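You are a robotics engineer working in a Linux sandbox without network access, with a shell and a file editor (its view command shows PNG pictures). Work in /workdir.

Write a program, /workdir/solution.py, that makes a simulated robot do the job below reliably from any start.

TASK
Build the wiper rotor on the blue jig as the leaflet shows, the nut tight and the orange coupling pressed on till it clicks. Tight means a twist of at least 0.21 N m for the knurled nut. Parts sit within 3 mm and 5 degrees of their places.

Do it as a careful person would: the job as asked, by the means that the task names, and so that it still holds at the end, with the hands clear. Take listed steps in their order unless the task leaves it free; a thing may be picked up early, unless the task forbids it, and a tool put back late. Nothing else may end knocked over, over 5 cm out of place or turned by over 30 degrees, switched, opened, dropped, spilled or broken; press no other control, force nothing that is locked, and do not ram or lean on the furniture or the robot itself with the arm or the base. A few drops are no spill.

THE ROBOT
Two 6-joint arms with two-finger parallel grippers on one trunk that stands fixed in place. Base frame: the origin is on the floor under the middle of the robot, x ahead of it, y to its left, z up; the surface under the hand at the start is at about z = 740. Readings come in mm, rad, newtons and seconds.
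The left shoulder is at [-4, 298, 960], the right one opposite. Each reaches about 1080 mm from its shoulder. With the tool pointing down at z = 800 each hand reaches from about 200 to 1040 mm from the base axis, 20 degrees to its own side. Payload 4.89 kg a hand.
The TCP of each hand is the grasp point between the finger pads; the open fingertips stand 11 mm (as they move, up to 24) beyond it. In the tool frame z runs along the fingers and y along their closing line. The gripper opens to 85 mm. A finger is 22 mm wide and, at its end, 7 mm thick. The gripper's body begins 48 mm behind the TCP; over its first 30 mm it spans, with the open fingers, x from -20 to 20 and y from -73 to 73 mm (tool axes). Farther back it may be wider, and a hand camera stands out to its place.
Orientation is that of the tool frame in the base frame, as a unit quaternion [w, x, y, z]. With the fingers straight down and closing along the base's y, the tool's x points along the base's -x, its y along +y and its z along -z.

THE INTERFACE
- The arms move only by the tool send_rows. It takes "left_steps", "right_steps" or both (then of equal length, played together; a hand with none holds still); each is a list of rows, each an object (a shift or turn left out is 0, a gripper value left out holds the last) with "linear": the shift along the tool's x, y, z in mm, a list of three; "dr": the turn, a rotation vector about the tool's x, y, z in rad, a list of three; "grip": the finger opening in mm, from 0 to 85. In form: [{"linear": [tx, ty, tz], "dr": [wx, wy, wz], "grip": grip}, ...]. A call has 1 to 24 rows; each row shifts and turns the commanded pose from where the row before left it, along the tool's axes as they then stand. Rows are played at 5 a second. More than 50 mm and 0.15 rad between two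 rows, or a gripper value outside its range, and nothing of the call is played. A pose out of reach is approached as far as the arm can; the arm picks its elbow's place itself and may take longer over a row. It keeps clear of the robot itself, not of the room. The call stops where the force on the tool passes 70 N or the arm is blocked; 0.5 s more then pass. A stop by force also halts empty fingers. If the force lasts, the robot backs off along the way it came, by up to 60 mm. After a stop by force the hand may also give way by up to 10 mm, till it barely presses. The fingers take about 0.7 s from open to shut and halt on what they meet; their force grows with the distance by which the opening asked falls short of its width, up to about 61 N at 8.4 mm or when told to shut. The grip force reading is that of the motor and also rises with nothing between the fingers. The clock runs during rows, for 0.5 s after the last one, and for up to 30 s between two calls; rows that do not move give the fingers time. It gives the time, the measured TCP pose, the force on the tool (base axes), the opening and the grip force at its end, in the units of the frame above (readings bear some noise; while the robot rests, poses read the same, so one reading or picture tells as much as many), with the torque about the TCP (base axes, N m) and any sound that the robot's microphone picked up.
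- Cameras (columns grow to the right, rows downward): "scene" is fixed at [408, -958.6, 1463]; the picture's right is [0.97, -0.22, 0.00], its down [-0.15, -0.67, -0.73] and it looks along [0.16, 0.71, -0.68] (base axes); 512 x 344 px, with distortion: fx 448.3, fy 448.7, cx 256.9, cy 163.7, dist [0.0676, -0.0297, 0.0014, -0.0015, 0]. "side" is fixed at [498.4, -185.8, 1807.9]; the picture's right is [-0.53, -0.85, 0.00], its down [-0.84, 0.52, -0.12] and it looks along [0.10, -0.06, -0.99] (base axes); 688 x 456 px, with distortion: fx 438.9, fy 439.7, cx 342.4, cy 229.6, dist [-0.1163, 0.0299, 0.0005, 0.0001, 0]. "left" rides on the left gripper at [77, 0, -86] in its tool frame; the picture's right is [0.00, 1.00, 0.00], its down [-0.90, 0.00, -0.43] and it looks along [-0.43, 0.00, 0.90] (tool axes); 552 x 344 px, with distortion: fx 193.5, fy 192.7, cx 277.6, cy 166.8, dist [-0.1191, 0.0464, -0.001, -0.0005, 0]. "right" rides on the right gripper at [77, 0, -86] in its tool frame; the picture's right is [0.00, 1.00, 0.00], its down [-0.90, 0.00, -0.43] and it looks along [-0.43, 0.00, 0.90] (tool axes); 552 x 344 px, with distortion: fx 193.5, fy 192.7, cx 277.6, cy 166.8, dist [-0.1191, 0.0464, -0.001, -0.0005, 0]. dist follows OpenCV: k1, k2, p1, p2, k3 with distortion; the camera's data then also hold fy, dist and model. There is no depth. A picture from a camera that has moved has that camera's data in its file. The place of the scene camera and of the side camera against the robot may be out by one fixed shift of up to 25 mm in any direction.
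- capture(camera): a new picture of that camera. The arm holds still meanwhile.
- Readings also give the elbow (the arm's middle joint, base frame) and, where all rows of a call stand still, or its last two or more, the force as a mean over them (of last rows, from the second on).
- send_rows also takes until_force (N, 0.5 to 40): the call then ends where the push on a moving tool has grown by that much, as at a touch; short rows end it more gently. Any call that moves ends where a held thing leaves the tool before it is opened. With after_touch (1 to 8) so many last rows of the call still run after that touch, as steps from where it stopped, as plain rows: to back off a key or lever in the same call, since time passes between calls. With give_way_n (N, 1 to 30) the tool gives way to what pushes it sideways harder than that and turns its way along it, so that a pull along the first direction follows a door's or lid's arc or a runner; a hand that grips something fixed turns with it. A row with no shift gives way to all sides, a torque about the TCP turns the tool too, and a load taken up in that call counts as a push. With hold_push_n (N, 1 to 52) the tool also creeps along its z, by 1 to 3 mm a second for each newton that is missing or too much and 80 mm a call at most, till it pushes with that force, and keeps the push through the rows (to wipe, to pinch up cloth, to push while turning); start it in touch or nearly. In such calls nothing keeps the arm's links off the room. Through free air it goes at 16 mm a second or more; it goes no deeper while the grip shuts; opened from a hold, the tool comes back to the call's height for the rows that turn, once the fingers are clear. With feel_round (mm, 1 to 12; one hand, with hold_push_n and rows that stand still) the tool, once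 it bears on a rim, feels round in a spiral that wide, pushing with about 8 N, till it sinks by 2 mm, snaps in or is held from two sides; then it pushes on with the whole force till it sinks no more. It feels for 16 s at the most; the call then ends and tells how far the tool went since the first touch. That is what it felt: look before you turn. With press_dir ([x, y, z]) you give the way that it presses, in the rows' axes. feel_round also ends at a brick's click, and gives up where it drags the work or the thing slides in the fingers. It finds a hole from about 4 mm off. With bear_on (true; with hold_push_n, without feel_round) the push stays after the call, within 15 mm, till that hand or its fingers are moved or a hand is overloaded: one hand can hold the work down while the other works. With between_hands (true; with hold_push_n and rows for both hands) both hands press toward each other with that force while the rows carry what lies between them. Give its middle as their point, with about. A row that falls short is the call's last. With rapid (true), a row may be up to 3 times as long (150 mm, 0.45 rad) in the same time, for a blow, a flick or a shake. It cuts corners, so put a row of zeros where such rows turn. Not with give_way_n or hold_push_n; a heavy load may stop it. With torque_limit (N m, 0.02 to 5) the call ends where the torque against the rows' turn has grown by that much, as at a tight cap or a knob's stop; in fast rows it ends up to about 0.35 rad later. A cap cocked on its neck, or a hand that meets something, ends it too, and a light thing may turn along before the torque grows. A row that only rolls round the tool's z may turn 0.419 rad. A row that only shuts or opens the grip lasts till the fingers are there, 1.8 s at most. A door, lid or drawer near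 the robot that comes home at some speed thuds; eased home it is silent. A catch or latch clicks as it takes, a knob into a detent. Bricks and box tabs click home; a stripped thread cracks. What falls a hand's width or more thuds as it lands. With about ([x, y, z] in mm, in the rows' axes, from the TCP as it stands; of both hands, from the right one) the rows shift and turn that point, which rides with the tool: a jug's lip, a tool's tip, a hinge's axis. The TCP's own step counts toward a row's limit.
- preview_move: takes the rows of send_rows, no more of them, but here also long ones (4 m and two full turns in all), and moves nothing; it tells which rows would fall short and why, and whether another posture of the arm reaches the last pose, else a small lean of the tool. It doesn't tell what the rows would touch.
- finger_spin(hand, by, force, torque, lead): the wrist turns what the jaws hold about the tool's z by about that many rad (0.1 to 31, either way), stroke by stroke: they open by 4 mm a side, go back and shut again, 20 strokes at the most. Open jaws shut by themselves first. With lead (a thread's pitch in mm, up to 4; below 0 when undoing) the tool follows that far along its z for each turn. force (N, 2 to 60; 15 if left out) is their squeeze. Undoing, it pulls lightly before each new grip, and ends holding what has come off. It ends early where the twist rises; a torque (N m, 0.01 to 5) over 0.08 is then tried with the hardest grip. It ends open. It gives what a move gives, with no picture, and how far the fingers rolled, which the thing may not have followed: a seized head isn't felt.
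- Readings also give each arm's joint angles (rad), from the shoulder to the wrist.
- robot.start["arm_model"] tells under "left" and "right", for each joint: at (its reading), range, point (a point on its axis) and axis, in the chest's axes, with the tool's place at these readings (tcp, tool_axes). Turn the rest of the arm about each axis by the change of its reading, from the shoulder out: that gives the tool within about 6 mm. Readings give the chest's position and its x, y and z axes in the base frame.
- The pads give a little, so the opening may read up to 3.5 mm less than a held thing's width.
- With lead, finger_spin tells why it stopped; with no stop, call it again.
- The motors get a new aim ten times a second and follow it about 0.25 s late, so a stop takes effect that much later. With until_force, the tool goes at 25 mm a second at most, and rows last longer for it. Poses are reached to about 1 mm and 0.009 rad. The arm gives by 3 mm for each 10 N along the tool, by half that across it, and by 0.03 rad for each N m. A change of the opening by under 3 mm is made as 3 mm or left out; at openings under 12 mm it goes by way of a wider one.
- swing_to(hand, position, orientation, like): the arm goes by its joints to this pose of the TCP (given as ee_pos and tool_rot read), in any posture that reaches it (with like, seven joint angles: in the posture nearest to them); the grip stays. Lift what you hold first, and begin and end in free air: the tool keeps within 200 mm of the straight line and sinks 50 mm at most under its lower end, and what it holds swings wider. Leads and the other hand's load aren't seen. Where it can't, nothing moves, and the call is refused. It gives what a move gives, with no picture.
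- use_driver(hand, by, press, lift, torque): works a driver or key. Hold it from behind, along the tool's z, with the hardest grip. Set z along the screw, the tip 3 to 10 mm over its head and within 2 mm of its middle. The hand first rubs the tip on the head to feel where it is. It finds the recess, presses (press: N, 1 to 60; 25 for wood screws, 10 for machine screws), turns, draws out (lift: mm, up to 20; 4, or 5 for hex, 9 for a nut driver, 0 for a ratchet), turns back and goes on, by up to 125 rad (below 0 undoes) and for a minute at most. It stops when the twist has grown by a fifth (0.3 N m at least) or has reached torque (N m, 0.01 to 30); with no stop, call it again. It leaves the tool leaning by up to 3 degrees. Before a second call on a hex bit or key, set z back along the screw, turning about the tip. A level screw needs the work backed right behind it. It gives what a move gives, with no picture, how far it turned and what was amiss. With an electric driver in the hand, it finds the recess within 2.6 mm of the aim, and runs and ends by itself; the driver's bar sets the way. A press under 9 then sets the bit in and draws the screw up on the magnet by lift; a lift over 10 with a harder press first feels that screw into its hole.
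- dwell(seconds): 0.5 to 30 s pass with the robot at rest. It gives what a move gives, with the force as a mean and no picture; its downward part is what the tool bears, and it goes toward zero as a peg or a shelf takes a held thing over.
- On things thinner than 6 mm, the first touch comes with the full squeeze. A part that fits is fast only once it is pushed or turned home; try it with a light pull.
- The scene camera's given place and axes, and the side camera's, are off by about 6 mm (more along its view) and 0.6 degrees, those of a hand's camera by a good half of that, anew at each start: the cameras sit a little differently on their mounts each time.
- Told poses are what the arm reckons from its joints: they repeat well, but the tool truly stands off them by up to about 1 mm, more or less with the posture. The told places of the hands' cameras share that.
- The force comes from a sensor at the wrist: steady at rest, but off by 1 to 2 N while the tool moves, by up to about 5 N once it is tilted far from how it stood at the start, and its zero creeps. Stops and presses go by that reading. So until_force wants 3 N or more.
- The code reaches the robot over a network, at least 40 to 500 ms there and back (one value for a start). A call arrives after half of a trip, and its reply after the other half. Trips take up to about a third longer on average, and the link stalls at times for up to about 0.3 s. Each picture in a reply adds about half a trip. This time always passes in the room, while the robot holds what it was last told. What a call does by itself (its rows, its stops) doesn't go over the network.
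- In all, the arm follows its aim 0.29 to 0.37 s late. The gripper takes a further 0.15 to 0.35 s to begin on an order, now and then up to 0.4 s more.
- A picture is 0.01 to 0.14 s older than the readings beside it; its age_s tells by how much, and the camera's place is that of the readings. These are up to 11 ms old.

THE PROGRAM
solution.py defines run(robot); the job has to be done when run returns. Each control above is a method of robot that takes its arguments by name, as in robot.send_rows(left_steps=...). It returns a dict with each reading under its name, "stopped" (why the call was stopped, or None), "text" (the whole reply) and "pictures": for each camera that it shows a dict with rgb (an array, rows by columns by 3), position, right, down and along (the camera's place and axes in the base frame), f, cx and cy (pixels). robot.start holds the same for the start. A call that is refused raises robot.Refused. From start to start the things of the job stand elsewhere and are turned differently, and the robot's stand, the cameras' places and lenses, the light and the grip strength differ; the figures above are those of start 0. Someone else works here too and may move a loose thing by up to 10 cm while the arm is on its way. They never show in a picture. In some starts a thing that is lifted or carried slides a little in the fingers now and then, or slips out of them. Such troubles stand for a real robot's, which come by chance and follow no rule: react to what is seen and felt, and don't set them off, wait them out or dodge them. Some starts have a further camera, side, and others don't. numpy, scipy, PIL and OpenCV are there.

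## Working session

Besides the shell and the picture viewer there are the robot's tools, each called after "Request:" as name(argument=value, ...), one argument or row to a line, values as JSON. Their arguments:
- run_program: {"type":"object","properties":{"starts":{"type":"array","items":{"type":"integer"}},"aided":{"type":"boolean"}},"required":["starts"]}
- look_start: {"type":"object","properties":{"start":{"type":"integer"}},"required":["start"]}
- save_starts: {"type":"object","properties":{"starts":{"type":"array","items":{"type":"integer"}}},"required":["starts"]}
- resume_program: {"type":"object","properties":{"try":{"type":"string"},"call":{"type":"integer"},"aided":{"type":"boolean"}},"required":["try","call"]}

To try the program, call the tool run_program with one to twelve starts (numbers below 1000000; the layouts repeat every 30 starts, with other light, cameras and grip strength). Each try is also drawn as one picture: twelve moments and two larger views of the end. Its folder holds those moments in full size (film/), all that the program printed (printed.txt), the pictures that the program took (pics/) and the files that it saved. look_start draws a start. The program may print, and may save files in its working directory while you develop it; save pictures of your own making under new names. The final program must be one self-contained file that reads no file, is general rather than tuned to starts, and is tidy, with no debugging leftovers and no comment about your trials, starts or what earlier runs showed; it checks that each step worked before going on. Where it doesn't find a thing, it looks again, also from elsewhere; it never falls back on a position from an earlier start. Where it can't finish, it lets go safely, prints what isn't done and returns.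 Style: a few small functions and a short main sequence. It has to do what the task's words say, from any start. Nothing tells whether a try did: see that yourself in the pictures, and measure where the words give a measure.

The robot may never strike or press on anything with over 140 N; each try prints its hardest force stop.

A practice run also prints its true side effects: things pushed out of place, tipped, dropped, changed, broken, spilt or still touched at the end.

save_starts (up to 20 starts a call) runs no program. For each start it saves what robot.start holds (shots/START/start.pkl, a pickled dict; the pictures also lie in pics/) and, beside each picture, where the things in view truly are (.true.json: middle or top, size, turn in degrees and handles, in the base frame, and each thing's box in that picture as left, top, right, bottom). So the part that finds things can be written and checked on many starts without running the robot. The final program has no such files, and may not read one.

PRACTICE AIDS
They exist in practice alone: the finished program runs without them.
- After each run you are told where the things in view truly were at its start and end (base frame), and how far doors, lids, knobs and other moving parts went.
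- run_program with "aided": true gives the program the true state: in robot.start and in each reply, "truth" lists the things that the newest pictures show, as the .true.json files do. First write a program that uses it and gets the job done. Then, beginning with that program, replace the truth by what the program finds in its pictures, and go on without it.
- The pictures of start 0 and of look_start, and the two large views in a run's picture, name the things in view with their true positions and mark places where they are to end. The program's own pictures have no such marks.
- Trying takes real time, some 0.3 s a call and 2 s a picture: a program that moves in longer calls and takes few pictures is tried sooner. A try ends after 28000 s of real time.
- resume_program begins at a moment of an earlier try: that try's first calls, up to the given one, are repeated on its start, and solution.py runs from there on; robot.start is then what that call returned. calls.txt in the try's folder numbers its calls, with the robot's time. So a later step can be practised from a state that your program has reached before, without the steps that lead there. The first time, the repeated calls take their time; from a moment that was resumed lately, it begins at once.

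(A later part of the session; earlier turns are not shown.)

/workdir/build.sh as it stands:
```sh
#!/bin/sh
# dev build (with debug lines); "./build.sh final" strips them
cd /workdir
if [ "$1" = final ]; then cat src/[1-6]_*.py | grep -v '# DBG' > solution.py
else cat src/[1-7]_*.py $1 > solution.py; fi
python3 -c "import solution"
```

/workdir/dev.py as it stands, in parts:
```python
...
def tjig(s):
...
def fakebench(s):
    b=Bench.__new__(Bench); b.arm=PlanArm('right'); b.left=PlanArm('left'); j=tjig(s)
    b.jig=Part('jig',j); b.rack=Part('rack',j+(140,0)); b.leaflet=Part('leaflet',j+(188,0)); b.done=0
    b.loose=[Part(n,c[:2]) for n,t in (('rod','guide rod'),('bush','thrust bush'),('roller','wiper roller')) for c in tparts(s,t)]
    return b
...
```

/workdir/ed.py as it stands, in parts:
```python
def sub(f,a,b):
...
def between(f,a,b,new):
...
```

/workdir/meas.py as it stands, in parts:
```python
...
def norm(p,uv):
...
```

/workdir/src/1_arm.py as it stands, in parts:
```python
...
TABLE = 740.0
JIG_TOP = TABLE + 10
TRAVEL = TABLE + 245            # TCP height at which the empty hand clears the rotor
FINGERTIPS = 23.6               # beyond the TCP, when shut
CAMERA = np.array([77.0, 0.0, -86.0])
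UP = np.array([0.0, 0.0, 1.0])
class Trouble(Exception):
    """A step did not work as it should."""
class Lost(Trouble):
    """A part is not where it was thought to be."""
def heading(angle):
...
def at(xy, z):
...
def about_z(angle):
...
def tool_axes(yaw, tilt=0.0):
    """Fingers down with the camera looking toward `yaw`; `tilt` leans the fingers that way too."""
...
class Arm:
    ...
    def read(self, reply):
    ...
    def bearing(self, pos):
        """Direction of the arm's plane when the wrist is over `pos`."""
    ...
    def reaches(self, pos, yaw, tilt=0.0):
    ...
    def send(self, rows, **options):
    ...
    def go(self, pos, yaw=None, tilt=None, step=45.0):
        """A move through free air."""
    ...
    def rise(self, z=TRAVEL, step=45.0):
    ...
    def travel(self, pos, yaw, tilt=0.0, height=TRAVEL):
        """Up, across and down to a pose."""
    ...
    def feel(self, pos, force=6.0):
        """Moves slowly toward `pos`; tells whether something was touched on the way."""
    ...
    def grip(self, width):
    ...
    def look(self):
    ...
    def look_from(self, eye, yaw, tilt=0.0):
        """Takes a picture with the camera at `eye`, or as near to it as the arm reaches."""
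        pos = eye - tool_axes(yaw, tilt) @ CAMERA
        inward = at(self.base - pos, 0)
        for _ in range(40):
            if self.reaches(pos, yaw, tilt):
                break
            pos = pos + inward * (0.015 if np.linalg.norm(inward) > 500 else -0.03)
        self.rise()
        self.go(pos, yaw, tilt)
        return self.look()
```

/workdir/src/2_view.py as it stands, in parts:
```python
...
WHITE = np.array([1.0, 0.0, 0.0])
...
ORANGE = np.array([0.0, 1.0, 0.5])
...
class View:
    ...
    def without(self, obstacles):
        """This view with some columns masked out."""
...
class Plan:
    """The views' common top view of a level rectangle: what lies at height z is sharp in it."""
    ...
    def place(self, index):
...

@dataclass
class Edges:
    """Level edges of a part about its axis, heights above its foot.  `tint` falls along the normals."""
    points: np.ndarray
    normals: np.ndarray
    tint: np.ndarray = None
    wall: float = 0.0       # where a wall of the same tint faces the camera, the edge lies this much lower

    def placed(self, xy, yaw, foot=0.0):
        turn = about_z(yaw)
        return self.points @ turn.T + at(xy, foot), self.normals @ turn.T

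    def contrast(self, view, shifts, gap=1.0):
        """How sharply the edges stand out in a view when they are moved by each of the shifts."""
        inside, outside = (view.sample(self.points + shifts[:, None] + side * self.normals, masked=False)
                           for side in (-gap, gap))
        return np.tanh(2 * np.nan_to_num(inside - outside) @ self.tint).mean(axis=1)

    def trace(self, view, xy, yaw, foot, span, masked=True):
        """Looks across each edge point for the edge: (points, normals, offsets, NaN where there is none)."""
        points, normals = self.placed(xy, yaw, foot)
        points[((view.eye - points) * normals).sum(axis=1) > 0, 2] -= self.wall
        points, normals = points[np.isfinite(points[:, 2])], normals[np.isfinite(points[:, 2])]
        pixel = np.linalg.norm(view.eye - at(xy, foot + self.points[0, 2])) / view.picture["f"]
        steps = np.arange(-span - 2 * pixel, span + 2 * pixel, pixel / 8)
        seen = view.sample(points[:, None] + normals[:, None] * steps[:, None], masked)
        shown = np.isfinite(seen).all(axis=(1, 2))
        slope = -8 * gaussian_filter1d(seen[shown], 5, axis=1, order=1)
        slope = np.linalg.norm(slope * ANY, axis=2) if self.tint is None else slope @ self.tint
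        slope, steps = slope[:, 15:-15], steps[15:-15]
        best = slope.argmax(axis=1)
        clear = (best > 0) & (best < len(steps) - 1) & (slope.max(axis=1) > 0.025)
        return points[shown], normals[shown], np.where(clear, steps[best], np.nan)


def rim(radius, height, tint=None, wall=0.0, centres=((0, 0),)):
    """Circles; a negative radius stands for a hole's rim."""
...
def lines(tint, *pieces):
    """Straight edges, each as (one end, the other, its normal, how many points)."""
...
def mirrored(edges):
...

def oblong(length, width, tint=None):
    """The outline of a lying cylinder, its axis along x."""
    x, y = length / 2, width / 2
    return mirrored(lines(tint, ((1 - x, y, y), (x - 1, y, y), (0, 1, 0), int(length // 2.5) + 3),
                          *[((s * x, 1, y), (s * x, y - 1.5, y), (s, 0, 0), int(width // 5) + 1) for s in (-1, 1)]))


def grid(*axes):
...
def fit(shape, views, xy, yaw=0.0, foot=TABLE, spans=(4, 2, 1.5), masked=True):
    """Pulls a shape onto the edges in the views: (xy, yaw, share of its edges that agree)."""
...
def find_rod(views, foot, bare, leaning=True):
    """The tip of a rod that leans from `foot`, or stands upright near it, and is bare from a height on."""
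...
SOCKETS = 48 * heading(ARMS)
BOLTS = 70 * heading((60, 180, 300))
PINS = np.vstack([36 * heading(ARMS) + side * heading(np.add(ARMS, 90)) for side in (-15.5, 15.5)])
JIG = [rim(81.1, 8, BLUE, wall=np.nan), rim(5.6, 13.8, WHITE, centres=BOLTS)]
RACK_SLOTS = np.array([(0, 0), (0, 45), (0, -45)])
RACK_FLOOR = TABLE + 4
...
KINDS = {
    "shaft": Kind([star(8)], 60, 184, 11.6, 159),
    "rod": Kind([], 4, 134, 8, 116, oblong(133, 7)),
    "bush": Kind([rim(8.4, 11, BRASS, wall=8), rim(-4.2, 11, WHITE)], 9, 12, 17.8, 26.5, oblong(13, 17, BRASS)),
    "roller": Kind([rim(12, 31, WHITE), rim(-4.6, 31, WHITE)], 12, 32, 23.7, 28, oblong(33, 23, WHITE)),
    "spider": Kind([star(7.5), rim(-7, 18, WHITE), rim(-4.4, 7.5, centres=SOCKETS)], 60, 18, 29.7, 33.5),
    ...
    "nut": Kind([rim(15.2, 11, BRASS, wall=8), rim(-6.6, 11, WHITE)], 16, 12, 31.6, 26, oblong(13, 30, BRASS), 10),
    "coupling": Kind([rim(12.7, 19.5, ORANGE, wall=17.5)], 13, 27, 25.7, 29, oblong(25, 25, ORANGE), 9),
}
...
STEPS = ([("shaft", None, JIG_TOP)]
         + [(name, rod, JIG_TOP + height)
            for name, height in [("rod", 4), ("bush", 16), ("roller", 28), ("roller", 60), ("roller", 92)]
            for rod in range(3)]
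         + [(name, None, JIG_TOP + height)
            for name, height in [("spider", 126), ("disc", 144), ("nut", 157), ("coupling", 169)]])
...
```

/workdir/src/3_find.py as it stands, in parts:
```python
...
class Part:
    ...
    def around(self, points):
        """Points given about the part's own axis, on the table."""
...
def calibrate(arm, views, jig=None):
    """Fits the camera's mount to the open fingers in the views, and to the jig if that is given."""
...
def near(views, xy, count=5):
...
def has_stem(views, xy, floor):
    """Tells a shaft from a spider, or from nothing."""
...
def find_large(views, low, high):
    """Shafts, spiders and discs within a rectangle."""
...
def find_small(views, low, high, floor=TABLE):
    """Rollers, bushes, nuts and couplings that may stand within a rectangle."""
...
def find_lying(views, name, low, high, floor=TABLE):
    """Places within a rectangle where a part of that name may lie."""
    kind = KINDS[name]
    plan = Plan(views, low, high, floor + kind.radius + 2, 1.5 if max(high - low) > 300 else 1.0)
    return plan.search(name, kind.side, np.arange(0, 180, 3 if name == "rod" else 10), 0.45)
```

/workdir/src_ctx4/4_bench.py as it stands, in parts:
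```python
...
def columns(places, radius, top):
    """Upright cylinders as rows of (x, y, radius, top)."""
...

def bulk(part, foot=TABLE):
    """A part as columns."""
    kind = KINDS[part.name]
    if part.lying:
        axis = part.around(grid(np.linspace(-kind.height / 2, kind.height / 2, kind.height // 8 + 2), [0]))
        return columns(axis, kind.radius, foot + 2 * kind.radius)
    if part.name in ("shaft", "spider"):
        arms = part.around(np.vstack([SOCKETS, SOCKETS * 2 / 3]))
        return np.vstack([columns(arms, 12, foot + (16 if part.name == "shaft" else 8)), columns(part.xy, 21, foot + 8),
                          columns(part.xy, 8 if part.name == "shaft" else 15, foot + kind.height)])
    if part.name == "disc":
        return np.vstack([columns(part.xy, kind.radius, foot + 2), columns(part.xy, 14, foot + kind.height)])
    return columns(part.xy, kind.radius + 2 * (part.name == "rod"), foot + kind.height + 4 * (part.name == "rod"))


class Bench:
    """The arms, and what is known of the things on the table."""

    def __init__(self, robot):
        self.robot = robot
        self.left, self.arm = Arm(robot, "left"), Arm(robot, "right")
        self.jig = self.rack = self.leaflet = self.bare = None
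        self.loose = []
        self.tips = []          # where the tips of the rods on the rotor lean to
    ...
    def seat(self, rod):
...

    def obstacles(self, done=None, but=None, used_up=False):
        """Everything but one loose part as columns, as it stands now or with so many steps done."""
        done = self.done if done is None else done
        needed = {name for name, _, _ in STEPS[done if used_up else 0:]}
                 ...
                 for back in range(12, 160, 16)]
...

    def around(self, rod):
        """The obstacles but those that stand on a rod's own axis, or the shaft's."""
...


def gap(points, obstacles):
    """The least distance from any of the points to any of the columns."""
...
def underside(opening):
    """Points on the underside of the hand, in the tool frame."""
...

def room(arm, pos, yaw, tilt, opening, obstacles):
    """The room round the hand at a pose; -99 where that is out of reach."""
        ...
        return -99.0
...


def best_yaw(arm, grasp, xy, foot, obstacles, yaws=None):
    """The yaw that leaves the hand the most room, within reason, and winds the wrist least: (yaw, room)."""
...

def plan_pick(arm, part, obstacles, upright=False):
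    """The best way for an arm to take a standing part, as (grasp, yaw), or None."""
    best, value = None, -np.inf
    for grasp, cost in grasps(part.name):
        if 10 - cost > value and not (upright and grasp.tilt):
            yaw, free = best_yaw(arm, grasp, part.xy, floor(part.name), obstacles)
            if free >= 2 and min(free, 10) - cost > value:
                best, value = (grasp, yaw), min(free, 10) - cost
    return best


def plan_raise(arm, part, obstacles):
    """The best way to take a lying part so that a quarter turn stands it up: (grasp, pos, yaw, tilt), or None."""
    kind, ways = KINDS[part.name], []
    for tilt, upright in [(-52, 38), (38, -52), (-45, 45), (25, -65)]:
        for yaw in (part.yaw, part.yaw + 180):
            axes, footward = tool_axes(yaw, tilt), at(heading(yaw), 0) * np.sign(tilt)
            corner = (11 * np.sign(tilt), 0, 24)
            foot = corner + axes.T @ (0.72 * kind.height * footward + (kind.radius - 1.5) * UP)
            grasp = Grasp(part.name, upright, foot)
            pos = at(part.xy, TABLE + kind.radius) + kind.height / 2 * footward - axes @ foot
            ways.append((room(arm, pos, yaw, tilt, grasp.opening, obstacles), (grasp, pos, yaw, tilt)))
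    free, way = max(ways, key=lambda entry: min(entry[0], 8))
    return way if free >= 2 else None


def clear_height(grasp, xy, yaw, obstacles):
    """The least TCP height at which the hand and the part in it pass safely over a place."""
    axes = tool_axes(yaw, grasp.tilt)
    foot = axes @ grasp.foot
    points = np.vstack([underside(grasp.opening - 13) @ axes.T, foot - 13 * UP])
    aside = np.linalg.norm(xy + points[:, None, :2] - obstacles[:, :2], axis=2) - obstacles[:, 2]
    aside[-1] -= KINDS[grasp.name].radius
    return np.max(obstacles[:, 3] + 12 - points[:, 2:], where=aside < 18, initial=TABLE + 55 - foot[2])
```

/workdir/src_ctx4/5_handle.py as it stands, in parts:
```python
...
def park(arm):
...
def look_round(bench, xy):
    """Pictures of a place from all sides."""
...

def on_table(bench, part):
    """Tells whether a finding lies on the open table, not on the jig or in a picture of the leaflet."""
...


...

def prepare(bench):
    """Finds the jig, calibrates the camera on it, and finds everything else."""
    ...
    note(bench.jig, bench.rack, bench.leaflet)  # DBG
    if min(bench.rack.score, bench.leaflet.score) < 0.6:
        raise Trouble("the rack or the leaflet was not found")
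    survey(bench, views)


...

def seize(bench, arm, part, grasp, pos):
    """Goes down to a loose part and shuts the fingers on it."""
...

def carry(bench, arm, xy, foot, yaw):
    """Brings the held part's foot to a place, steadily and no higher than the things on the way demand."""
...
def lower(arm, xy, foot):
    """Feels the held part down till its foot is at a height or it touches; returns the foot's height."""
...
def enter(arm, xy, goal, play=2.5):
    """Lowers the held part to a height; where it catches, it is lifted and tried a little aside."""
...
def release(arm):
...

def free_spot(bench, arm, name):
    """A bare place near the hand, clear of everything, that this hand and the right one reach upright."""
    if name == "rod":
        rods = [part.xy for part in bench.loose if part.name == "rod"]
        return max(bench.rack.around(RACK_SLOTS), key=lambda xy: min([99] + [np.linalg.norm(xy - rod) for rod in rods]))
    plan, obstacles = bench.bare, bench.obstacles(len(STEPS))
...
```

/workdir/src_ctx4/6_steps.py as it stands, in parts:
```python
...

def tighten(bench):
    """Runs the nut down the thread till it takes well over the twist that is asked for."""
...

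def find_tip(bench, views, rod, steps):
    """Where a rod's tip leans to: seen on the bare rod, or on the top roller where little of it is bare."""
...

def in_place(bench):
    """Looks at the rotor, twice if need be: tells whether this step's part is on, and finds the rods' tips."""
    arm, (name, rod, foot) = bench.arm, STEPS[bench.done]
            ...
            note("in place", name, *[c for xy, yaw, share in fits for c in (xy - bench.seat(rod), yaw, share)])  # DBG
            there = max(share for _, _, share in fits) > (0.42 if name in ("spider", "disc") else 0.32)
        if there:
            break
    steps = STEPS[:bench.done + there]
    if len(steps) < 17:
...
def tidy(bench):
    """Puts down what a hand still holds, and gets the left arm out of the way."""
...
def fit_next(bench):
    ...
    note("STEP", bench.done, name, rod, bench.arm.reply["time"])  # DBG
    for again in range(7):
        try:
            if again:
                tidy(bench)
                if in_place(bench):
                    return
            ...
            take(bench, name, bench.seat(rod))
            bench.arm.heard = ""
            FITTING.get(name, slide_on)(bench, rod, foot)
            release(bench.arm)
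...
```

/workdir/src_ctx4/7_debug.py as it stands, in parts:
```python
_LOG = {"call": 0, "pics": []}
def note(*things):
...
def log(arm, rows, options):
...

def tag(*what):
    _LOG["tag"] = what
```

```bash
cd /workdir && python3 - <<'E'
from ed import *
sub('2_view.py','''def oblong(length, width, tint=None):
    """The outline of a lying cylinder, its axis along x."""
    x, y = length / 2, width / 2
    return mirrored(lines(tint, ((1 - x, y, y), (x - 1, y, y), (0, 1, 0), int(length // 2.5) + 3),
                          *[((s * x, 1, y), (s * x, y - 1.5, y), (s, 0, 0), int(width // 5) + 1) for s in (-1, 1)]))
''','''def oblong(length, width, tint=None, ends=(-1, 1)):
    """The outline of a lying cylinder, its axis along x."""
    x, y = length / 2, width / 2
    return mirrored(lines(tint, ((1 - x, y, y), (x - 1, y, y), (0, 1, 0), int(length // 2.5) + 3),
                          *[((s * x, 1, y), (s * x, y - 1.5, y), (s, 0, 0), int(width // 5) + 1) for s in ends]))
''')
sub('2_view.py','oblong(25, 25, ORANGE), 9)','oblong(26, 25, ORANGE, [-1]), 9)')
sub('3_find.py','np.arange(0, 180, 3 if name == "rod" else 10)','np.arange(0, 360 if name == "coupling" else 180, 3 if name == "rod" else 10)')

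between('4_bench.py','def bulk(','class Bench','''def bulk(part):
    """A part as columns."""
    kind, foot = KINDS[part.name], part.floor
    if part.pose == "lying":
        axis = part.around(grid(np.linspace(-1, 1, kind.height // 6 + 1) * max(kind.height / 2 - 4, 0), [0]))
        return columns(axis, kind.radius + 1, foot + 2 * kind.radius)
    if part.name in ("shaft", "spider"):
        arms = part.around(np.vstack([SOCKETS, SOCKETS * 2 / 3]))
        return np.vstack([columns(arms, 12, foot + (16 if part.name == "shaft" else 8)), columns(part.xy, 21, foot + 8),
                          columns(part.xy, 8 if part.name == "shaft" else 15, foot + kind.height)])
    if part.name == "disc":
        return np.vstack([columns(part.xy, kind.radius, foot + 2), columns(part.xy, 14, foot + kind.height)])
    return columns(part.xy, kind.radius + 2 * (part.name == "rod"), foot + kind.height + 4 * (part.name == "rod"))


''')
between('4_bench.py','    def obstacles(','    def around(self, rod)','''    def floor(self, xy):
        return JIG_TOP if np.linalg.norm(xy - self.jig.xy) < 80 else TABLE

    def obstacles(self, done=None, but=None, used_up=False):
        """Everything but one loose part as columns, the jig first, as it stands now or with so many steps done."""
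        done = self.done if done is None else done
        gone = set(KINDS) - {name for name, _, _ in STEPS[done if used_up else 0:]}
        slope = [columns(self.leaflet.around(grid([back], np.arange(-205, 206, 20.5))), 12, TABLE + 1.73 * back)
                 for back in range(12, 160, 16)]
        return np.vstack([columns(self.jig.xy, 81, JIG_TOP), columns(self.jig.around(BOLTS), 6, JIG_TOP + 4),
                          columns(self.jig.around(PINS), 4, JIG_TOP + 12), *slope,
                          columns(self.rack.around(grid([0], np.arange(-72, 73, 8))), 16.5, TABLE + 32)]
                         + [bulk(part) for part in self.loose if part is not but and part.name not in gone]
                         + [bulk(Part(name, self.seat(rod), self.jig.yaw, floor=foot))
                            for name, rod, foot in STEPS[:done]])

''')
between('4_bench.py','@dataclass\nclass Grasp','def room(','''@dataclass
class Grasp:
    """How the hand holds a part."""
    name: str
    width: float
    tilt: float             # of the hand, when the part is as it shall be put
    foot: np.ndarray        # the part's lowest point under its middle, from the TCP in the tool frame
    turn: float = 0.0       # the part's yaw less the hand's
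    pose: str = "upright"

    def pos(self, xy, foot, yaw):
        """Where the TCP is when the part's foot is at a given place."""
        return at(xy, foot) - tool_axes(yaw, self.tilt) @ self.foot

    @property
    def opening(self):
        return self.width + 13

    @property
    def radius(self):
        kind = KINDS[self.name]
        return np.hypot(kind.radius, kind.height / 2 * (self.pose == "lying"))


def grasps(name):
    """The ways to hold a standing part, the plainest first, each with what it costs in mm of clearance."""
    for tilt in (0, 10, -10, 18, -18, 26, -26, 34):
        for aside, higher in {"bush": [(0, 0), (-5, 0), (5, 0)], "rod": [(0, 0), (0, 10)]}.get(name, [(0, 0)]):
            below = KINDS[name].hang - 18 + higher + (11 + abs(aside)) * abs(np.sin(np.radians(tilt)))
            cost = 2 * bool(tilt) + abs(tilt) / 10 + abs(aside) / 4 + higher / 3
            yield Grasp(name, KINDS[name].width, tilt, (aside, 0, 18) - below * tool_axes(0, tilt)[2]), cost


''')
between('4_bench.py','def plan_pick(',None,'''def plan_pick(arm, part, obstacles, upright=False):
    """The best way for an arm to take a standing part, as (grasp, yaw), or None."""
    best, value = None, -np.inf
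    for grasp, cost in grasps(part.name):
        if 10 - cost > value and not (upright and grasp.tilt):
            yaw, free = best_yaw(arm, grasp, part.xy, part.floor, obstacles)
            if free >= 1.5 and min(free, 10) - cost > value:
                best, value = (grasp, yaw), min(free, 10) - cost
    return best


def turning(part):
    """Ways to take a part that lies or is inverted and give it a quarter turn: (yaw, tilt, then, width, slide)."""
    for tilt, then in [(-52, 38), (38, -52)]:
        turns = range(0, 360, 15) if part.pose != "lying" else [180 * (tilt > 0)] if part.name == "coupling" else (0, 180)
        for turn in turns:
            yield part.yaw + turn, tilt, then, KINDS[part.name].width, 25 * (part.name == "rod")


def fetching(part):
    """Ways to take a lying part as it is, by its sides or its ends."""
    kind, long = KINDS[part.name], part.name == "rod"
    for tilt in (0, 15, -15, 30, -30):
        for slide in (0, 20, -20, 40, -40) if long else (0, 4, -4):
            for turn in range(0, 360, 180 if long else 90):
                yield part.yaw + turn, tilt, tilt, kind.height if turn % 180 else kind.width, slide


def plan_low(bench, arm, part, ways):
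    """The best of some ways to take a part with the fingertips down on what it lies on: (grasp, pos, yaw, tilt)."""
    kind, obstacles = KINDS[part.name], bench.obstacles(but=part)
    best, value = None, -np.inf
    for yaw, tilt, then, width, slide in ways:
        axes, side = tool_axes(yaw, tilt), 1 if tilt >= 0 else -1
        corner = part.xy - side * (11 - abs(tilt) / 6.4 + slide) * heading(yaw)
        pos = at(corner, bench.floor(part.xy - side * slide * heading(yaw)) + 2) - axes @ (11 * side, 0, 24)
        middle = at(part.xy, part.floor + (kind.radius if part.pose == "lying" else kind.height / 2))
        pose = "upright" if part.pose == "lying" and then != tilt else "lying"
        foot = axes.T @ (middle - pos) - (kind.radius if pose == "lying" else kind.height / 2) * tool_axes(0, then)[2]
        grasp = Grasp(part.name, width, then, foot, pose=pose)
        free = room(arm, pos, yaw, tilt, grasp.opening, obstacles)
        worth = min(free, 8) - abs(tilt) / 20 - abs(slide) / kind.height * 8 - (width != kind.width)
        if free >= 1.5 and worth > value and arm.reaches(at(pos, TABLE + 170), yaw, then):
            best, value = (grasp, pos, yaw, tilt), worth
    return best


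def plan_righting(bench, arm, part):
    """The next move for a part that is not upright: a quarter turn where there is room, else out into the open."""
    ends = np.array([at(xy, TABLE) for xy in bulk(part)[:, :2]])
    level = part.name != "rod" or gap(ends, bench.obstacles(but=part)) > 1
    return (level and plan_low(bench, arm, part, turning(part))
            or part.pose == "lying" and plan_low(bench, arm, part, fetching(part)))


def clear_height(grasp, xy, yaw, obstacles):
    """The least TCP height at which the hand and the part in it pass safely over a place."""
    axes = tool_axes(yaw, grasp.tilt)
    foot = axes @ grasp.foot
    points = np.vstack([underside(grasp.width) @ axes.T, foot - 13 * UP])
    aside = np.linalg.norm(xy + points[:, None, :2] - obstacles[:, :2], axis=2) - obstacles[:, 2]
    aside[-1] -= grasp.radius
    return np.max(obstacles[:, 3] + 12 - points[:, 2:], where=aside < 18, initial=TABLE + 55 - foot[2])
''')

between('5_handle.py','def on_table(','def prepare(','''def in_the_open(bench, part):
    """Tells whether a finding is a real thing, not a picture in the leaflet."""
    ahead, aside = (part.xy - bench.leaflet.xy) @ about_z(bench.leaflet.yaw)[:2, :2]
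    return ahead < 0 or abs(aside) > 215 + ahead / 2


def examine(bench, name, xy):
    """Looks closely at a place: lists a part of that name in whatever pose it is there; tells whether it is."""
    arm, kind, obstacles = bench.arm, KINDS[name], bench.obstacles()
    arm.rise()
    arm.grip(85)
    for z in (TABLE + 110, TABLE + 175, TRAVEL):
        eyes = [at(xy + (z - TABLE) / 5 * heading(angle), z + 86) for angle in (0, 120, 240)]
        if z == TRAVEL or all(room(arm, eye - tool_axes(90) @ CAMERA, 90, 0, 85, obstacles) > 25 for eye in eyes):
            break
    tag("examine", name, xy)  # DBG
    arm.look_from(at(eyes[0], TRAVEL + 86), 90, look=False)
    views = [arm.look_from(eye, 90, height=z).without(obstacles[1:]) for eye in eyes]
    arm.rise()
    floor, reach = bench.floor(xy), kind.height / 2 + 40
    parts = find_lying(views, name, xy - reach, xy + reach, floor)[:1]
    for part in parts:
        part.floor, part.pose = floor, "lying"
        part.xy, part.yaw, part.score = fit([kind.side], views, part.xy, part.yaw, floor)
    for start in [part.xy for part in parts] + [xy] if kind.shape else []:
        there, _, share = fit(kind.shape, views, start, 0, floor, (7, 4, 2, 1.5))
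        hollow = name == "coupling" and fit([BORE], views, there, 0, floor, (2, 1.5))[2] > 0.5
        parts.append(Part(name, there, 0, share - 0.15, floor, "inverted" if hollow else "upright"))
    note("examined", xy, z, *parts)  # DBG
    best = max(parts, key=lambda part: part.score, default=None)
    if best and best.score > 0.24:
        bench.loose.append(best)
    return best in bench.loose


def missing(bench):
    return Counter(name for name, _, _ in STEPS[bench.done:]) - Counter(part.name for part in bench.loose)


def find_fallen(bench, views):
    """Looks for the missing parts in any pose, on the table and on the jig."""
    low, high = bench.jig.xy - (372, 700), bench.jig.xy + (380, 470)
    for name in [name for name in missing(bench) if KINDS[name].side]:
        rest = [view.without(bench.obstacles()[1:]) for view in views]
        standing = find_small(rest, low, high) + find_small(rest, bench.jig.xy - 100, bench.jig.xy + 100, JIG_TOP)
        hints = sorted(find_lying(rest, name, low, high) + standing, key=lambda part: -part.score)
        note("hints", *hints[:8])  # DBG
        for hint in [part for part in hints if part.name == name and in_the_open(bench, part)][:missing(bench)[name] + 3]:
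            if missing(bench)[name] and all(np.linalg.norm(hint.xy - part.xy) > 10 for part in bench.loose):
                examine(bench, name, hint.xy)


def survey(bench, views=()):
    """Lists the loose parts anew; where some are missing, it looks again from other sides."""
    arm, jig = bench.arm, bench.jig
    low, high = jig.xy - (330, 520), jig.xy + (300, 470)
    arm.rise()
    arm.grip(85)
    for yaw, lane in [(90, -40), (-90, 40)]:
        tag("survey")  # DBG
        stations = np.arange(-450, 250, 115) * np.sin(np.radians(yaw))
        views = list(views) + [arm.look_from(at(jig.xy + (lane + 40 * (-1) ** k, y), TABLE + 350), yaw)
                               for k, y in enumerate(stations[::-1])]
        found = [find_rod(near(views, xy, 8), at(xy, RACK_FLOOR), TABLE + 50, leaning=False)
                 for xy in bench.rack.around(RACK_SLOTS)] + find_large(views, low, high) + find_small(views, low, high)
        note("found", *found)  # DBG
        bench.loose = []
        for part in sorted(found, key=lambda part: np.linalg.norm(part.xy - jig.xy)):
            if (part.score > (0.5 if part.name == "rod" else 0.35) and in_the_open(bench, part)
                    and np.linalg.norm(part.xy - jig.xy) > 85 and missing(bench)[part.name]):
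                bench.loose.append(part)
        if not missing(bench):
            break
    bench.bare = Plan(views, low, high, TABLE, 5.0)
    if missing(bench):
        find_fallen(bench, views)
    if missing(bench):
        tag("round")  # DBG
        find_fallen(bench, look_round(bench, jig.xy))


''')
sub('5_handle.py','''    if min(bench.rack.score, bench.leaflet.score) < 0.6:
        raise Trouble("the rack or the leaflet was not found")
''','')
between('5_handle.py','def seize(','def carry(','''def seize(bench, arm, part, grasp, pos, deeper=0.0):
    """Goes down to a loose part and shuts the fingers on it."""
    arm.go(pos + 32 * UP, step=12)
    arm.feel(pos - deeper * UP)
    if np.linalg.norm(arm.pos - pos) > 3 + deeper:
        raise Lost(f"something is in the way at the {part.name}")
    arm.grip(grasp.width - 5.5)
    note("gripped", arm.pos, arm.pos - pos, arm.width, arm.reply[arm.side + "_grip_force"], arm.force)  # DBG
    if abs(arm.width - grasp.width) > 2.2:
        arm.grip(grasp.opening)
        raise Lost(f"the fingers did not close on the {part.name}")
    grasp.turn = part.yaw - arm.yaw
    arm.held = grasp
    bench.loose.remove(part)


def pick(bench, arm, part, grasp, yaw):
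    """Takes a standing part, after a close look at it."""
    arm.travel(at(grasp.pos(part.xy, part.floor, yaw), TRAVEL), yaw, grasp.tilt)
    arm.grip(grasp.opening)
    arm.go(grasp.pos(part.xy, part.floor + (50 if part.name in ("roller", "rod", "shaft") else 40), yaw))
    if part.name != "rod":
        tag("hover", part.name, part.xy, part.yaw)  # DBG
        xy, part.yaw, share = fit(KINDS[part.name].shape, [arm.look()], part.xy, part.yaw, part.floor)
        note("hover", part.name, xy, xy - part.xy, share, "yaw", yaw, "tilt", grasp.tilt)  # DBG
        if share < 0.28:
            raise Lost(f"the {part.name} is no longer where it was")
        part.xy = xy
    seize(bench, arm, part, grasp, grasp.pos(part.xy, part.floor, yaw))


def pick_low(bench, arm, part, grasp, pos, yaw, tilt):
    """Takes a part that is not upright, and turns it in the air as the grasp demands."""
    note("pick low", part, pos, yaw, tilt, grasp.tilt, grasp.width)  # DBG
    arm.travel(at(pos, TRAVEL), yaw, tilt)
    arm.grip(grasp.opening)
    seize(bench, arm, part, grasp, pos, deeper=3)
    grasp.foot = grasp.foot + arm.axes[2] * (pos[2] - arm.pos[2])
    arm.rise(max(clear_height(grasp, pos[:2], yaw, bench.obstacles()), TABLE + 85), step=15)
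    arm.go(arm.aim, yaw, grasp.tilt)


''')
between('5_handle.py','def free_spot(',None,'''def free_spots(bench, arm):
    """Places for the held part, the best first: the rack's slots for an upright rod, else bare table."""
    grasp, plan, obstacles = arm.held, bench.bare, bench.obstacles(len(STEPS))
    if grasp.name == "rod" and grasp.pose == "upright":
        return [xy for xy in bench.rack.around(RACK_SLOTS) if all(np.linalg.norm(xy - p.xy) > 15 for p in bench.loose)]
    plain = np.linalg.norm(np.nan_to_num(plan.colour, nan=1) * (1, 4, 2), axis=2) < 0.45
    wide = cv2.distanceTransform(np.pad(plain, 1).astype(np.uint8), cv2.DIST_L2, 5)[1:-1, 1:-1] * plan.scale
    spots = [xy for xy in plan.place(4 * np.argwhere(wide[::4, ::4] > grasp.radius + 15))
             if np.linalg.norm(xy - bench.jig.xy) > 150 and np.linalg.norm(xy - bench.arm.base[:2]) > 400
             and all(a.reaches(at(xy, TRAVEL + 30), a.bearing(xy)) for a in (arm, bench.arm))]
    free = [gap(at(xy, TABLE - 99)[None], obstacles) - grasp.radius for xy in spots]
    order = np.argsort([np.linalg.norm(xy - arm.pos[:2]) / 15 - min(f, 50) for xy, f in zip(spots, free)])
    return [spots[k] for k in order if free[k] > 12]


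def put_down(bench, arm):
    """Puts the held part on a free place, a lying one so that there is room to stand it up."""
    grasp, obstacles = arm.held, bench.obstacles()
    floor = RACK_FLOOR if grasp.name == "rod" and grasp.pose == "upright" else TABLE
    for xy in free_spots(bench, arm):
        yaws = np.arange(-180, 180, 7.5)
        if grasp.pose == "lying":
            parts = [Part(grasp.name, xy, yaw + grasp.turn, pose="lying") for yaw in yaws]
            yaws = yaws[[bool(plan_low(bench, bench.arm, part, turning(part))) for part in parts]]
        yaw, free = best_yaw(arm, grasp, xy, floor, obstacles, yaws) if len(yaws) else (0, 0)
        if free >= 2:
            break
    else:
        raise Trouble(f"there is no room to put the {grasp.name} down")
    note("put down", grasp.name, grasp.pose, xy, yaw, free)  # DBG
    carry(bench, arm, xy, floor + 50, yaw)
    if floor == RACK_FLOOR:
        enter(arm, xy, floor)
    else:
        lower(arm, xy, floor - 4)
    release(arm)
    return Part(grasp.name, xy, yaw + grasp.turn, floor=floor)


def shift(bench, part):
    """One move toward standing a part where the right hand can take it; the left hand helps where it must."""
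    upright = part.pose == "upright"
    for arm in (bench.arm, bench.left):
        way = plan_pick(arm, part, bench.obstacles(but=part)) if upright else plan_righting(bench, arm, part)
        if way:
            break
    else:
        raise Trouble(f"neither hand can get at the {part.name}")
    if arm is bench.left:
        park(bench.arm)
        arm.grip(85)
        calibrate(arm, [arm.look_from(at(part.xy - (150, y), TABLE + 330), 0) for y in (-120, -60, 0)])
    (pick if upright else pick_low)(bench, arm, part, *way)
    put = put_down(bench, arm)
    if arm is bench.left:
        park(arm)
    if upright or put.floor == RACK_FLOOR:
        bench.loose.append(put)
    elif not examine(bench, put.name, put.xy):
        raise Lost(f"the {put.name} did not stay where it was put")


def awkward(bench, part):
    """Tells whether the right hand could not take a part upright once the rotor has grown."""
    stage = max(k for k, step in enumerate(STEPS) if step[0] == part.name)
    return (part.pose != "upright" or part.floor == JIG_TOP or part.name not in ("shaft", "rod")
            and not plan_pick(bench.arm, part, bench.obstacles(stage, part, used_up=True), upright=True))


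def make_room(bench):
    """Stands up what has fallen, and shifts the parts that stand awkwardly."""
    for _ in range(5):
        parts = [part for part in bench.loose if awkward(bench, part)]
        for part in sorted(parts, key=lambda part: part.pose == "upright"):
            if awkward(bench, part):
                shift(bench, part)


def take(bench, name, goal):
    """Picks up the part of that name which is nearest to its goal."""
    for _ in range(5):
        parts = sorted((p for p in bench.loose if p.name == name), key=lambda p: np.linalg.norm(p.xy - goal))
        if not parts:
            raise Trouble(f"no {name} was found")
        for part in parts:
            way = part.pose == "upright" and plan_pick(bench.arm, part, bench.obstacles(but=part), name != "rod")
            if way:
                return pick(bench, bench.arm, part, *way)
        shift(bench, parts[0])
    raise Trouble(f"the hand cannot get at the {name}")
''')
sub('2_view.py','''RACK_SLOTS = ''','''BORE = rim(-4, 27, WHITE)       # of a coupling that stands on its dogs
RACK_SLOTS = ''')
E
grep -n "look_from" src/*.py | cut -c1-170
```

```text
src/1_arm.py:176:    def look_from(self, eye, yaw, tilt=0.0):
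src/3_find.py:20:        view = arm.look_from(at(eye, TABLE + 420), 0)
src/5_handle.py:11:    return [bench.arm.look_from(at(xy - back * heading(yaw), TABLE + 330), yaw)
src/5_handle.py:31:    arm.look_from(at(eyes[0], TRAVEL + 86), 90, look=False)
src/5_handle.py:32:    views = [arm.look_from(eye, 90, height=z).without(obstacles[1:]) for eye in eyes]
src/5_handle.py:76:        views = list(views) + [arm.look_from(at(jig.xy + (lane + 40 * (-1) ** k, y), TABLE + 350), yaw)
src/5_handle.py:255:        calibrate(arm, [arm.look_from(at(part.xy - (150, y), TABLE + 330), 0) for y in (-120, -60, 0)])
src/6_steps.py:115:        views = [arm.look_from(at(bench.jig.xy + offset, TRAVEL + 86), 0) for offset in offsets]
src/6_steps.py:195:    tag("end"); bench.arm.look_from(at(bench.jig.xy - (120, 0), TABLE + 330), 0)  # DBG
src/9_lay.py:47:                bench.arm.look_from(at(t["centre"][:2] + 50 * heading(a) - (40, 0), TRAVEL + 86), 0)
```

```bash
cd /workdir && python3 - <<'E'
from ed import *
sub('1_arm.py','''        self.rise()
        self.go(pos, yaw, tilt)
        return self.look()''','''        self.travel(pos, yaw, tilt)
        return self.look()''')
sub('5_handle.py','''    arm.look_from(at(eyes[0], TRAVEL + 86), 90, look=False)
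    views = [arm.look_from(eye, 90, height=z).without(obstacles[1:]) for eye in eyes]''','''    views = [arm.look_from(eye, 90).without(obstacles[1:]) for eye in eyes]''')
sub('5_handle.py','''                bench.loose.append(part)
        if not missing(bench):''','''                if part.name == "coupling":
                    examine(bench, part.name, part.xy)
                else:
                    bench.loose.append(part)
        if not missing(bench):''')
sub('5_handle.py','''        for part in sorted(found, key=lambda part: np.linalg.norm(part.xy - jig.xy)):
            if (part.score > (0.5 if part.name == "rod" else 0.35) and''','''        for part in sorted(found, key=lambda part: (part.name == "coupling", np.linalg.norm(part.xy - jig.xy))):
            if (part.score > (0.5 if part.name == "rod" else 0.33) and''')
between('5_handle.py','    upright = part.pose == "upright"\n','    if arm is bench.left:\n        park(bench.arm)','''    for arm in (bench.arm, bench.left):
        low = part.pose != "upright" and plan_righting(bench, arm, part)
        way = low or part.pose != "lying" and plan_pick(arm, part, bench.obstacles(but=part))
        if way:
            break
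    else:
        raise Trouble(f"neither hand can get at the {part.name}")
''')
sub('5_handle.py','(pick if upright else pick_low)(bench, arm, part, *way)','(pick_low if low else pick)(bench, arm, part, *way)')
sub('5_handle.py','if upright or put.floor == RACK_FLOOR:','if part.pose == "upright" or put.floor == RACK_FLOOR:')
sub('5_handle.py','''    return Part(grasp.name, xy, yaw + grasp.turn, floor=floor)''','''    return Part(grasp.name, xy, yaw + grasp.turn, floor=floor)''')

between('6_steps.py','def tighten(','def find_tip(','''def top_height(bench, opening, expected):
    """Feels for the top of what is on the shaft with the fingertips; returns by how much it is too high."""
    arm = bench.arm
    arm.rise(TRAVEL + 10, step=10)
    arm.grip(opening)
    arm.feel(at(bench.jig.xy, expected + FINGERTIPS - 3))
    note("top height", arm.pos[2] - FINGERTIPS - expected)  # DBG
    return arm.pos[2] - FINGERTIPS - expected


def tighten(bench):
    """Runs the nut down the thread till it takes well over the twist that is asked for."""
    arm, (grasp, _), seat = bench.arm, next(grasps("nut")), STEPS[bench.done][2]
    arm.travel(at(bench.jig.xy, TRAVEL), arm.bearing(bench.jig.xy))
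    arm.grip(grasp.opening)
    arm.feel(grasp.pos(bench.jig.xy, seat + KINDS["nut"].proud, arm.yaw))
    for _ in range(4):
        reply = arm.read(bench.robot.finger_spin(hand=arm.side, by=24, force=15, torque=0.32, lead=2.2))
        log(arm, [], {}); note("spin", arm.pos, reply.get("fingers rolled"), reply["text"][-60:])  # DBG
        if reply["stopped"]:
            break
    height = top_height(bench, 17, seat + KINDS["nut"].height)
    arm.rise(step=15)
    if "rose to the torque" not in reply["text"] or height > 3:
        raise Trouble("the nut did not come tight at the end of its thread")


def press_home(bench):
    """Presses on the coupling with the shut fingers, ever harder, till it has clicked."""
    arm, top = bench.arm, STEPS[bench.done][2] + KINDS["coupling"].height
    arm.travel(at(bench.jig.xy, TRAVEL + 10), arm.bearing(bench.jig.xy))
    top_height(bench, 0, top)
    for push in (15, 25, 35, 45, 52):
        if "snap" not in arm.heard:
            arm.send([{}] * 8, hold_push_n=push)
            note("press", push, arm.pos, arm.force)  # DBG
    height = top_height(bench, 0, top)
    arm.rise(TRAVEL + 10, step=10)
    if "snap" not in arm.heard or height > 3:
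        raise Trouble("the coupling did not click home")


''')
sub('6_steps.py','''def in_place(bench):
    """Looks at the rotor, twice if need be: tells whether this step's part is on, and finds the rods' tips."""''','''def in_place(bench, offered=True):
    """Looks at the rotor, twice if need be: tells whether this step's part is on, and finds the rods' tips."""''')
sub('6_steps.py','''        if name == "rod":
            there = find_tip(bench, views, rod, []).score > 0.5
        else:''','''        if not offered:
            there = False
        elif name == "rod":
            there = find_tip(bench, views, rod, []).score > 0.5
            note("in place rod", find_tip(bench, views, rod, []).score)  # DBG
        else:''')
sub('6_steps.py','''> (0.42 if name in ("spider", "disc") else 0.32)
        if there:
            break''','''> (0.42 if name in ("spider", "disc") else 0.32)
            there = there and (name != "shaft" or has_stem(views, bench.jig.xy, JIG_TOP))
        if there or not offered:
            break''')
sub('6_steps.py','''            put_down(bench, arm)
        arm.rise()''','''            put_down(bench, arm)
        arm.rise()''')
sub('6_steps.py','''    for again in range(7):
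        try:
            if again:
                tidy(bench)
                if in_place(bench):''','''    offered = False
    for again in range(10):
        try:
            if again:
                tidy(bench)
                if in_place(bench, offered):''')
sub('6_steps.py','''            bench.arm.heard = ""
''','''            offered, bench.arm.heard = True, ""
''')
sub('7_debug.py','def tag(','''_TORTURE = {}


def torture(arm, rows, options):
    """Practice only: opens the fingers at a random moment of a carry."""
    if not arm.held or not _TORTURE:
        return
    rng = _LOG.setdefault("rng", np.random.default_rng(int(abs(arm.robot.start["right_ee_pos"][0]) * 10 + abs(arm.robot.start["pictures"]["scene"]["position"][0]) * 100)))
    if _LOG.get("grasp") is not arm.held:
        _LOG["grasp"], chances = arm.held, _TORTURE.get(arm.held.name, [])
        plain = arm.held.pose == "upright" and abs(arm.held.tilt) < 36
        _LOG["rows"] = rng.integers(2, 27) if plain and chances and chances.pop(0) else 10 ** 6
    if options:
        _LOG["rows"] = 10 ** 6
    if _LOG["rows"] < len(rows):
        k = _LOG["rows"]
        rows = rows[:k + 3]
        rows[k] = dict(rows[k], grip=arm.held.width + 8)
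        name, arm.held = arm.held.name, None
        arm.send(rows)
        note("TORTURE", name, arm.pos)
        raise Lost(f"the {name} was let fall for practice")
    _LOG["rows"] -= len(rows)


def tag(''')
E
cat > src/9_torture.py <<'E'


_TORTURE.update(roller=[0, 0, 1, 0, 0, 0, 0, 1, 0, 0, 0, 1], bush=[0, 1, 0, 0, 1], rod=[0, 1], coupling=[1], nut=[1])
E
sed -i 's/b.done=0$/b.done=0/; s/b.loose=\[Part(n,c\[:2\]) for/b.loose=[Part(n,c[:2],floor=TABLE+4*(n=="rod")) for/' dev.py
./build.sh && grep -n "floor(" src/[1-6]*.py | cut -c1-150
cat > t31.py <<'E'
from dev import *
import time
# rod back into the rack with the hand tilted; turning plans over the table
for s in range(30):
    b=fakebench(s); out=[]
    for done in (1,2,3):
        b.done=done
        for k in range(3):
            rods=[p for p in b.loose if p.name=='rod']; r=[]
            for tilt,then in [(-52,38),(38,-52)]:
                p=Part('rod',np.array([600.,-700]),0,pose='lying'); w=plan_low(b,b.arm,p,[w for w in turning(p) if w[1]==tilt])
                r.append(best_yaw(b.arm,w[0],rods[k].xy,RACK_FLOOR,b.obstacles(but=rods[k]))[1])
            out.append('%3d/%3d'%tuple(np.clip(r,-9,99)))
    print(s,tjig(s),' '.join(out))
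E
python3 t31.py
```

```text
src/4_bench.py:39:    def floor(self, xy):
src/4_bench.py:165:        pos = at(corner, bench.floor(part.xy - side * slide * heading(yaw)) + 2) - axes @ (11 * side, 0, 24)
src/5_handle.py:33:    floor, reach = bench.floor(xy), kind.height / 2 + 40
0 [ 725. -250.]  15/ 29   3/  5  15/ 22  10/ 29   3/  1  10/ 22  10/ 29   3/  1  10/ 22
1 [ 625. -200.]  15/ 29   3/  5  15/ 14  10/ 29   3/  1  10/ 14  10/ 29   3/  1  10/ 14
2 [ 725. -250.]  15/ 29   3/  5  15/ 22  10/ 29   3/  1  10/ 22  10/ 29   3/  1  10/ 22
3 [ 625. -300.]  15/ 22   3/  5  15/ 14  10/ 22   3/  1  10/ 14  10/ 22   3/  1  10/ 14
4 [ 675. -200.]  15/ 36   3/  5  15/ 14  10/ 36   3/  1  10/ 14  10/ 36   3/  1  10/ 14
5 [ 625. -200.]  15/ 29   3/  5  15/ 14  10/ 29   3/  1  10/ 14  10/ 29   3/  1  10/ 14
6 [ 825. -200.]  15/ 23   3/  5  15/ 36  10/ 10   3/ -1  10/ 36  10/ 10   3/ -1  10/ 36
7 [ 625. -200.]  15/ 29   3/  5  15/ 14  10/ 29   3/  1  10/ 14  10/ 29   3/  1  10/ 14
8 [ 675. -200.]  15/ 36   3/  5  15/ 14  10/ 36   3/  1  10/ 14  10/ 36   3/  1  10/ 14
9 [ 675. -200.]  15/ 36   3/  5  15/ 14  10/ 36   3/  1  10/ 14  10/ 36   3/  1  10/ 14
10 [ 675. -200.]  15/ 36   3/  5  15/ 14  10/ 36   3/  1  10/ 14  10/ 36   3/  1  10/ 14
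11 [ 575. -300.]  15/ 14   3/  5  15/ 14  10/ 14   3/  1  10/ 14  10/ 14   3/  1  10/ 14
12 [ 625. -200.]  15/ 29   3/  5  15/ 14  10/ 29   3/  1  10/ 14  10/ 29   3/  1  10/ 14
13 [ 675. -200.]  15/ 36   3/  5  15/ 14  10/ 36   3/  1  10/ 14  10/ 36   3/  1  10/ 14
14 [ 575. -250.]  15/ 14   3/  5  15/ 14  10/ 14   3/  1  10/ 14  10/ 14   3/  1  10/ 14
15 [ 675. -200.]  15/ 36   3/  5  15/ 14  10/ 36   3/  1  10/ 14  10/ 36   3/  1  10/ 14
16 [ 725. -200.]  15/ 35   3/  5  15/ 22  10/ 35   3/  1  10/ 22  10/ 35   3/  1  10/ 22
17 [ 625. -200.]  15/ 29   3/  5  15/ 14  10/ 29   3/  1  10/ 14  10/ 29   3/  1  10/ 14
18 [ 725. -200.]  15/ 35   3/  5  15/ 22  10/ 35   3/  1  10/ 22  10/ 35   3/  1  10/ 22
19 [ 725. -300.]  15/ 36   3/  5  15/ 29  10/ 36   3/  1  10/ 29  10/ 36   3/  1  10/ 29
20 [ 675. -300.]  15/ 29   3/  5  15/ 14  10/ 29   3/  1  10/ 14  10/ 29   3/  1  10/ 14
21 [ 675. -200.]  15/ 36   3/  5  15/ 14  10/ 36   3/  1  10/ 14  10/ 36   3/  1  10/ 14
22 [ 625. -200.]  15/ 29   3/  5  15/ 14  10/ 29   3/  1  10/ 14  10/ 29   3/  1  10/ 14
23 [ 675. -200.]  15/ 36   3/  5  15/ 14  10/ 36   3/  1  10/ 14  10/ 36   3/  1  10/ 14
24 [ 725. -200.]  15/ 35   3/  5  15/ 22  10/ 35   3/  1  10/ 22  10/ 35   3/  1  10/ 22
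25 [ 725. -300.]  15/ 36   3/  5  15/ 29  10/ 36   3/  1  10/ 29  10/ 36   3/  1  10/ 29
26 [ 825. -200.]  15/ 23   3/  5  15/ 36  10/ 10   3/ -1  10/ 36  10/ 10   3/ -1  10/ 36
27 [ 725. -300.]  15/ 36   3/  5  15/ 29  10/ 36   3/  1  10/ 29  10/ 36   3/  1  10/ 29
28 [ 625. -200.]  15/ 29   3/  5  15/ 14  10/ 29   3/  1  10/ 14  10/ 29   3/  1  10/ 14
29 [ 725. -250.]  15/ 29   3/  5  15/ 22  10/ 29   3/  1  10/ 22  10/ 29   3/  1  10/ 22
```

```bash
cd /workdir; ./build.sh src/9_torture.py
```

```text
(no output)
```

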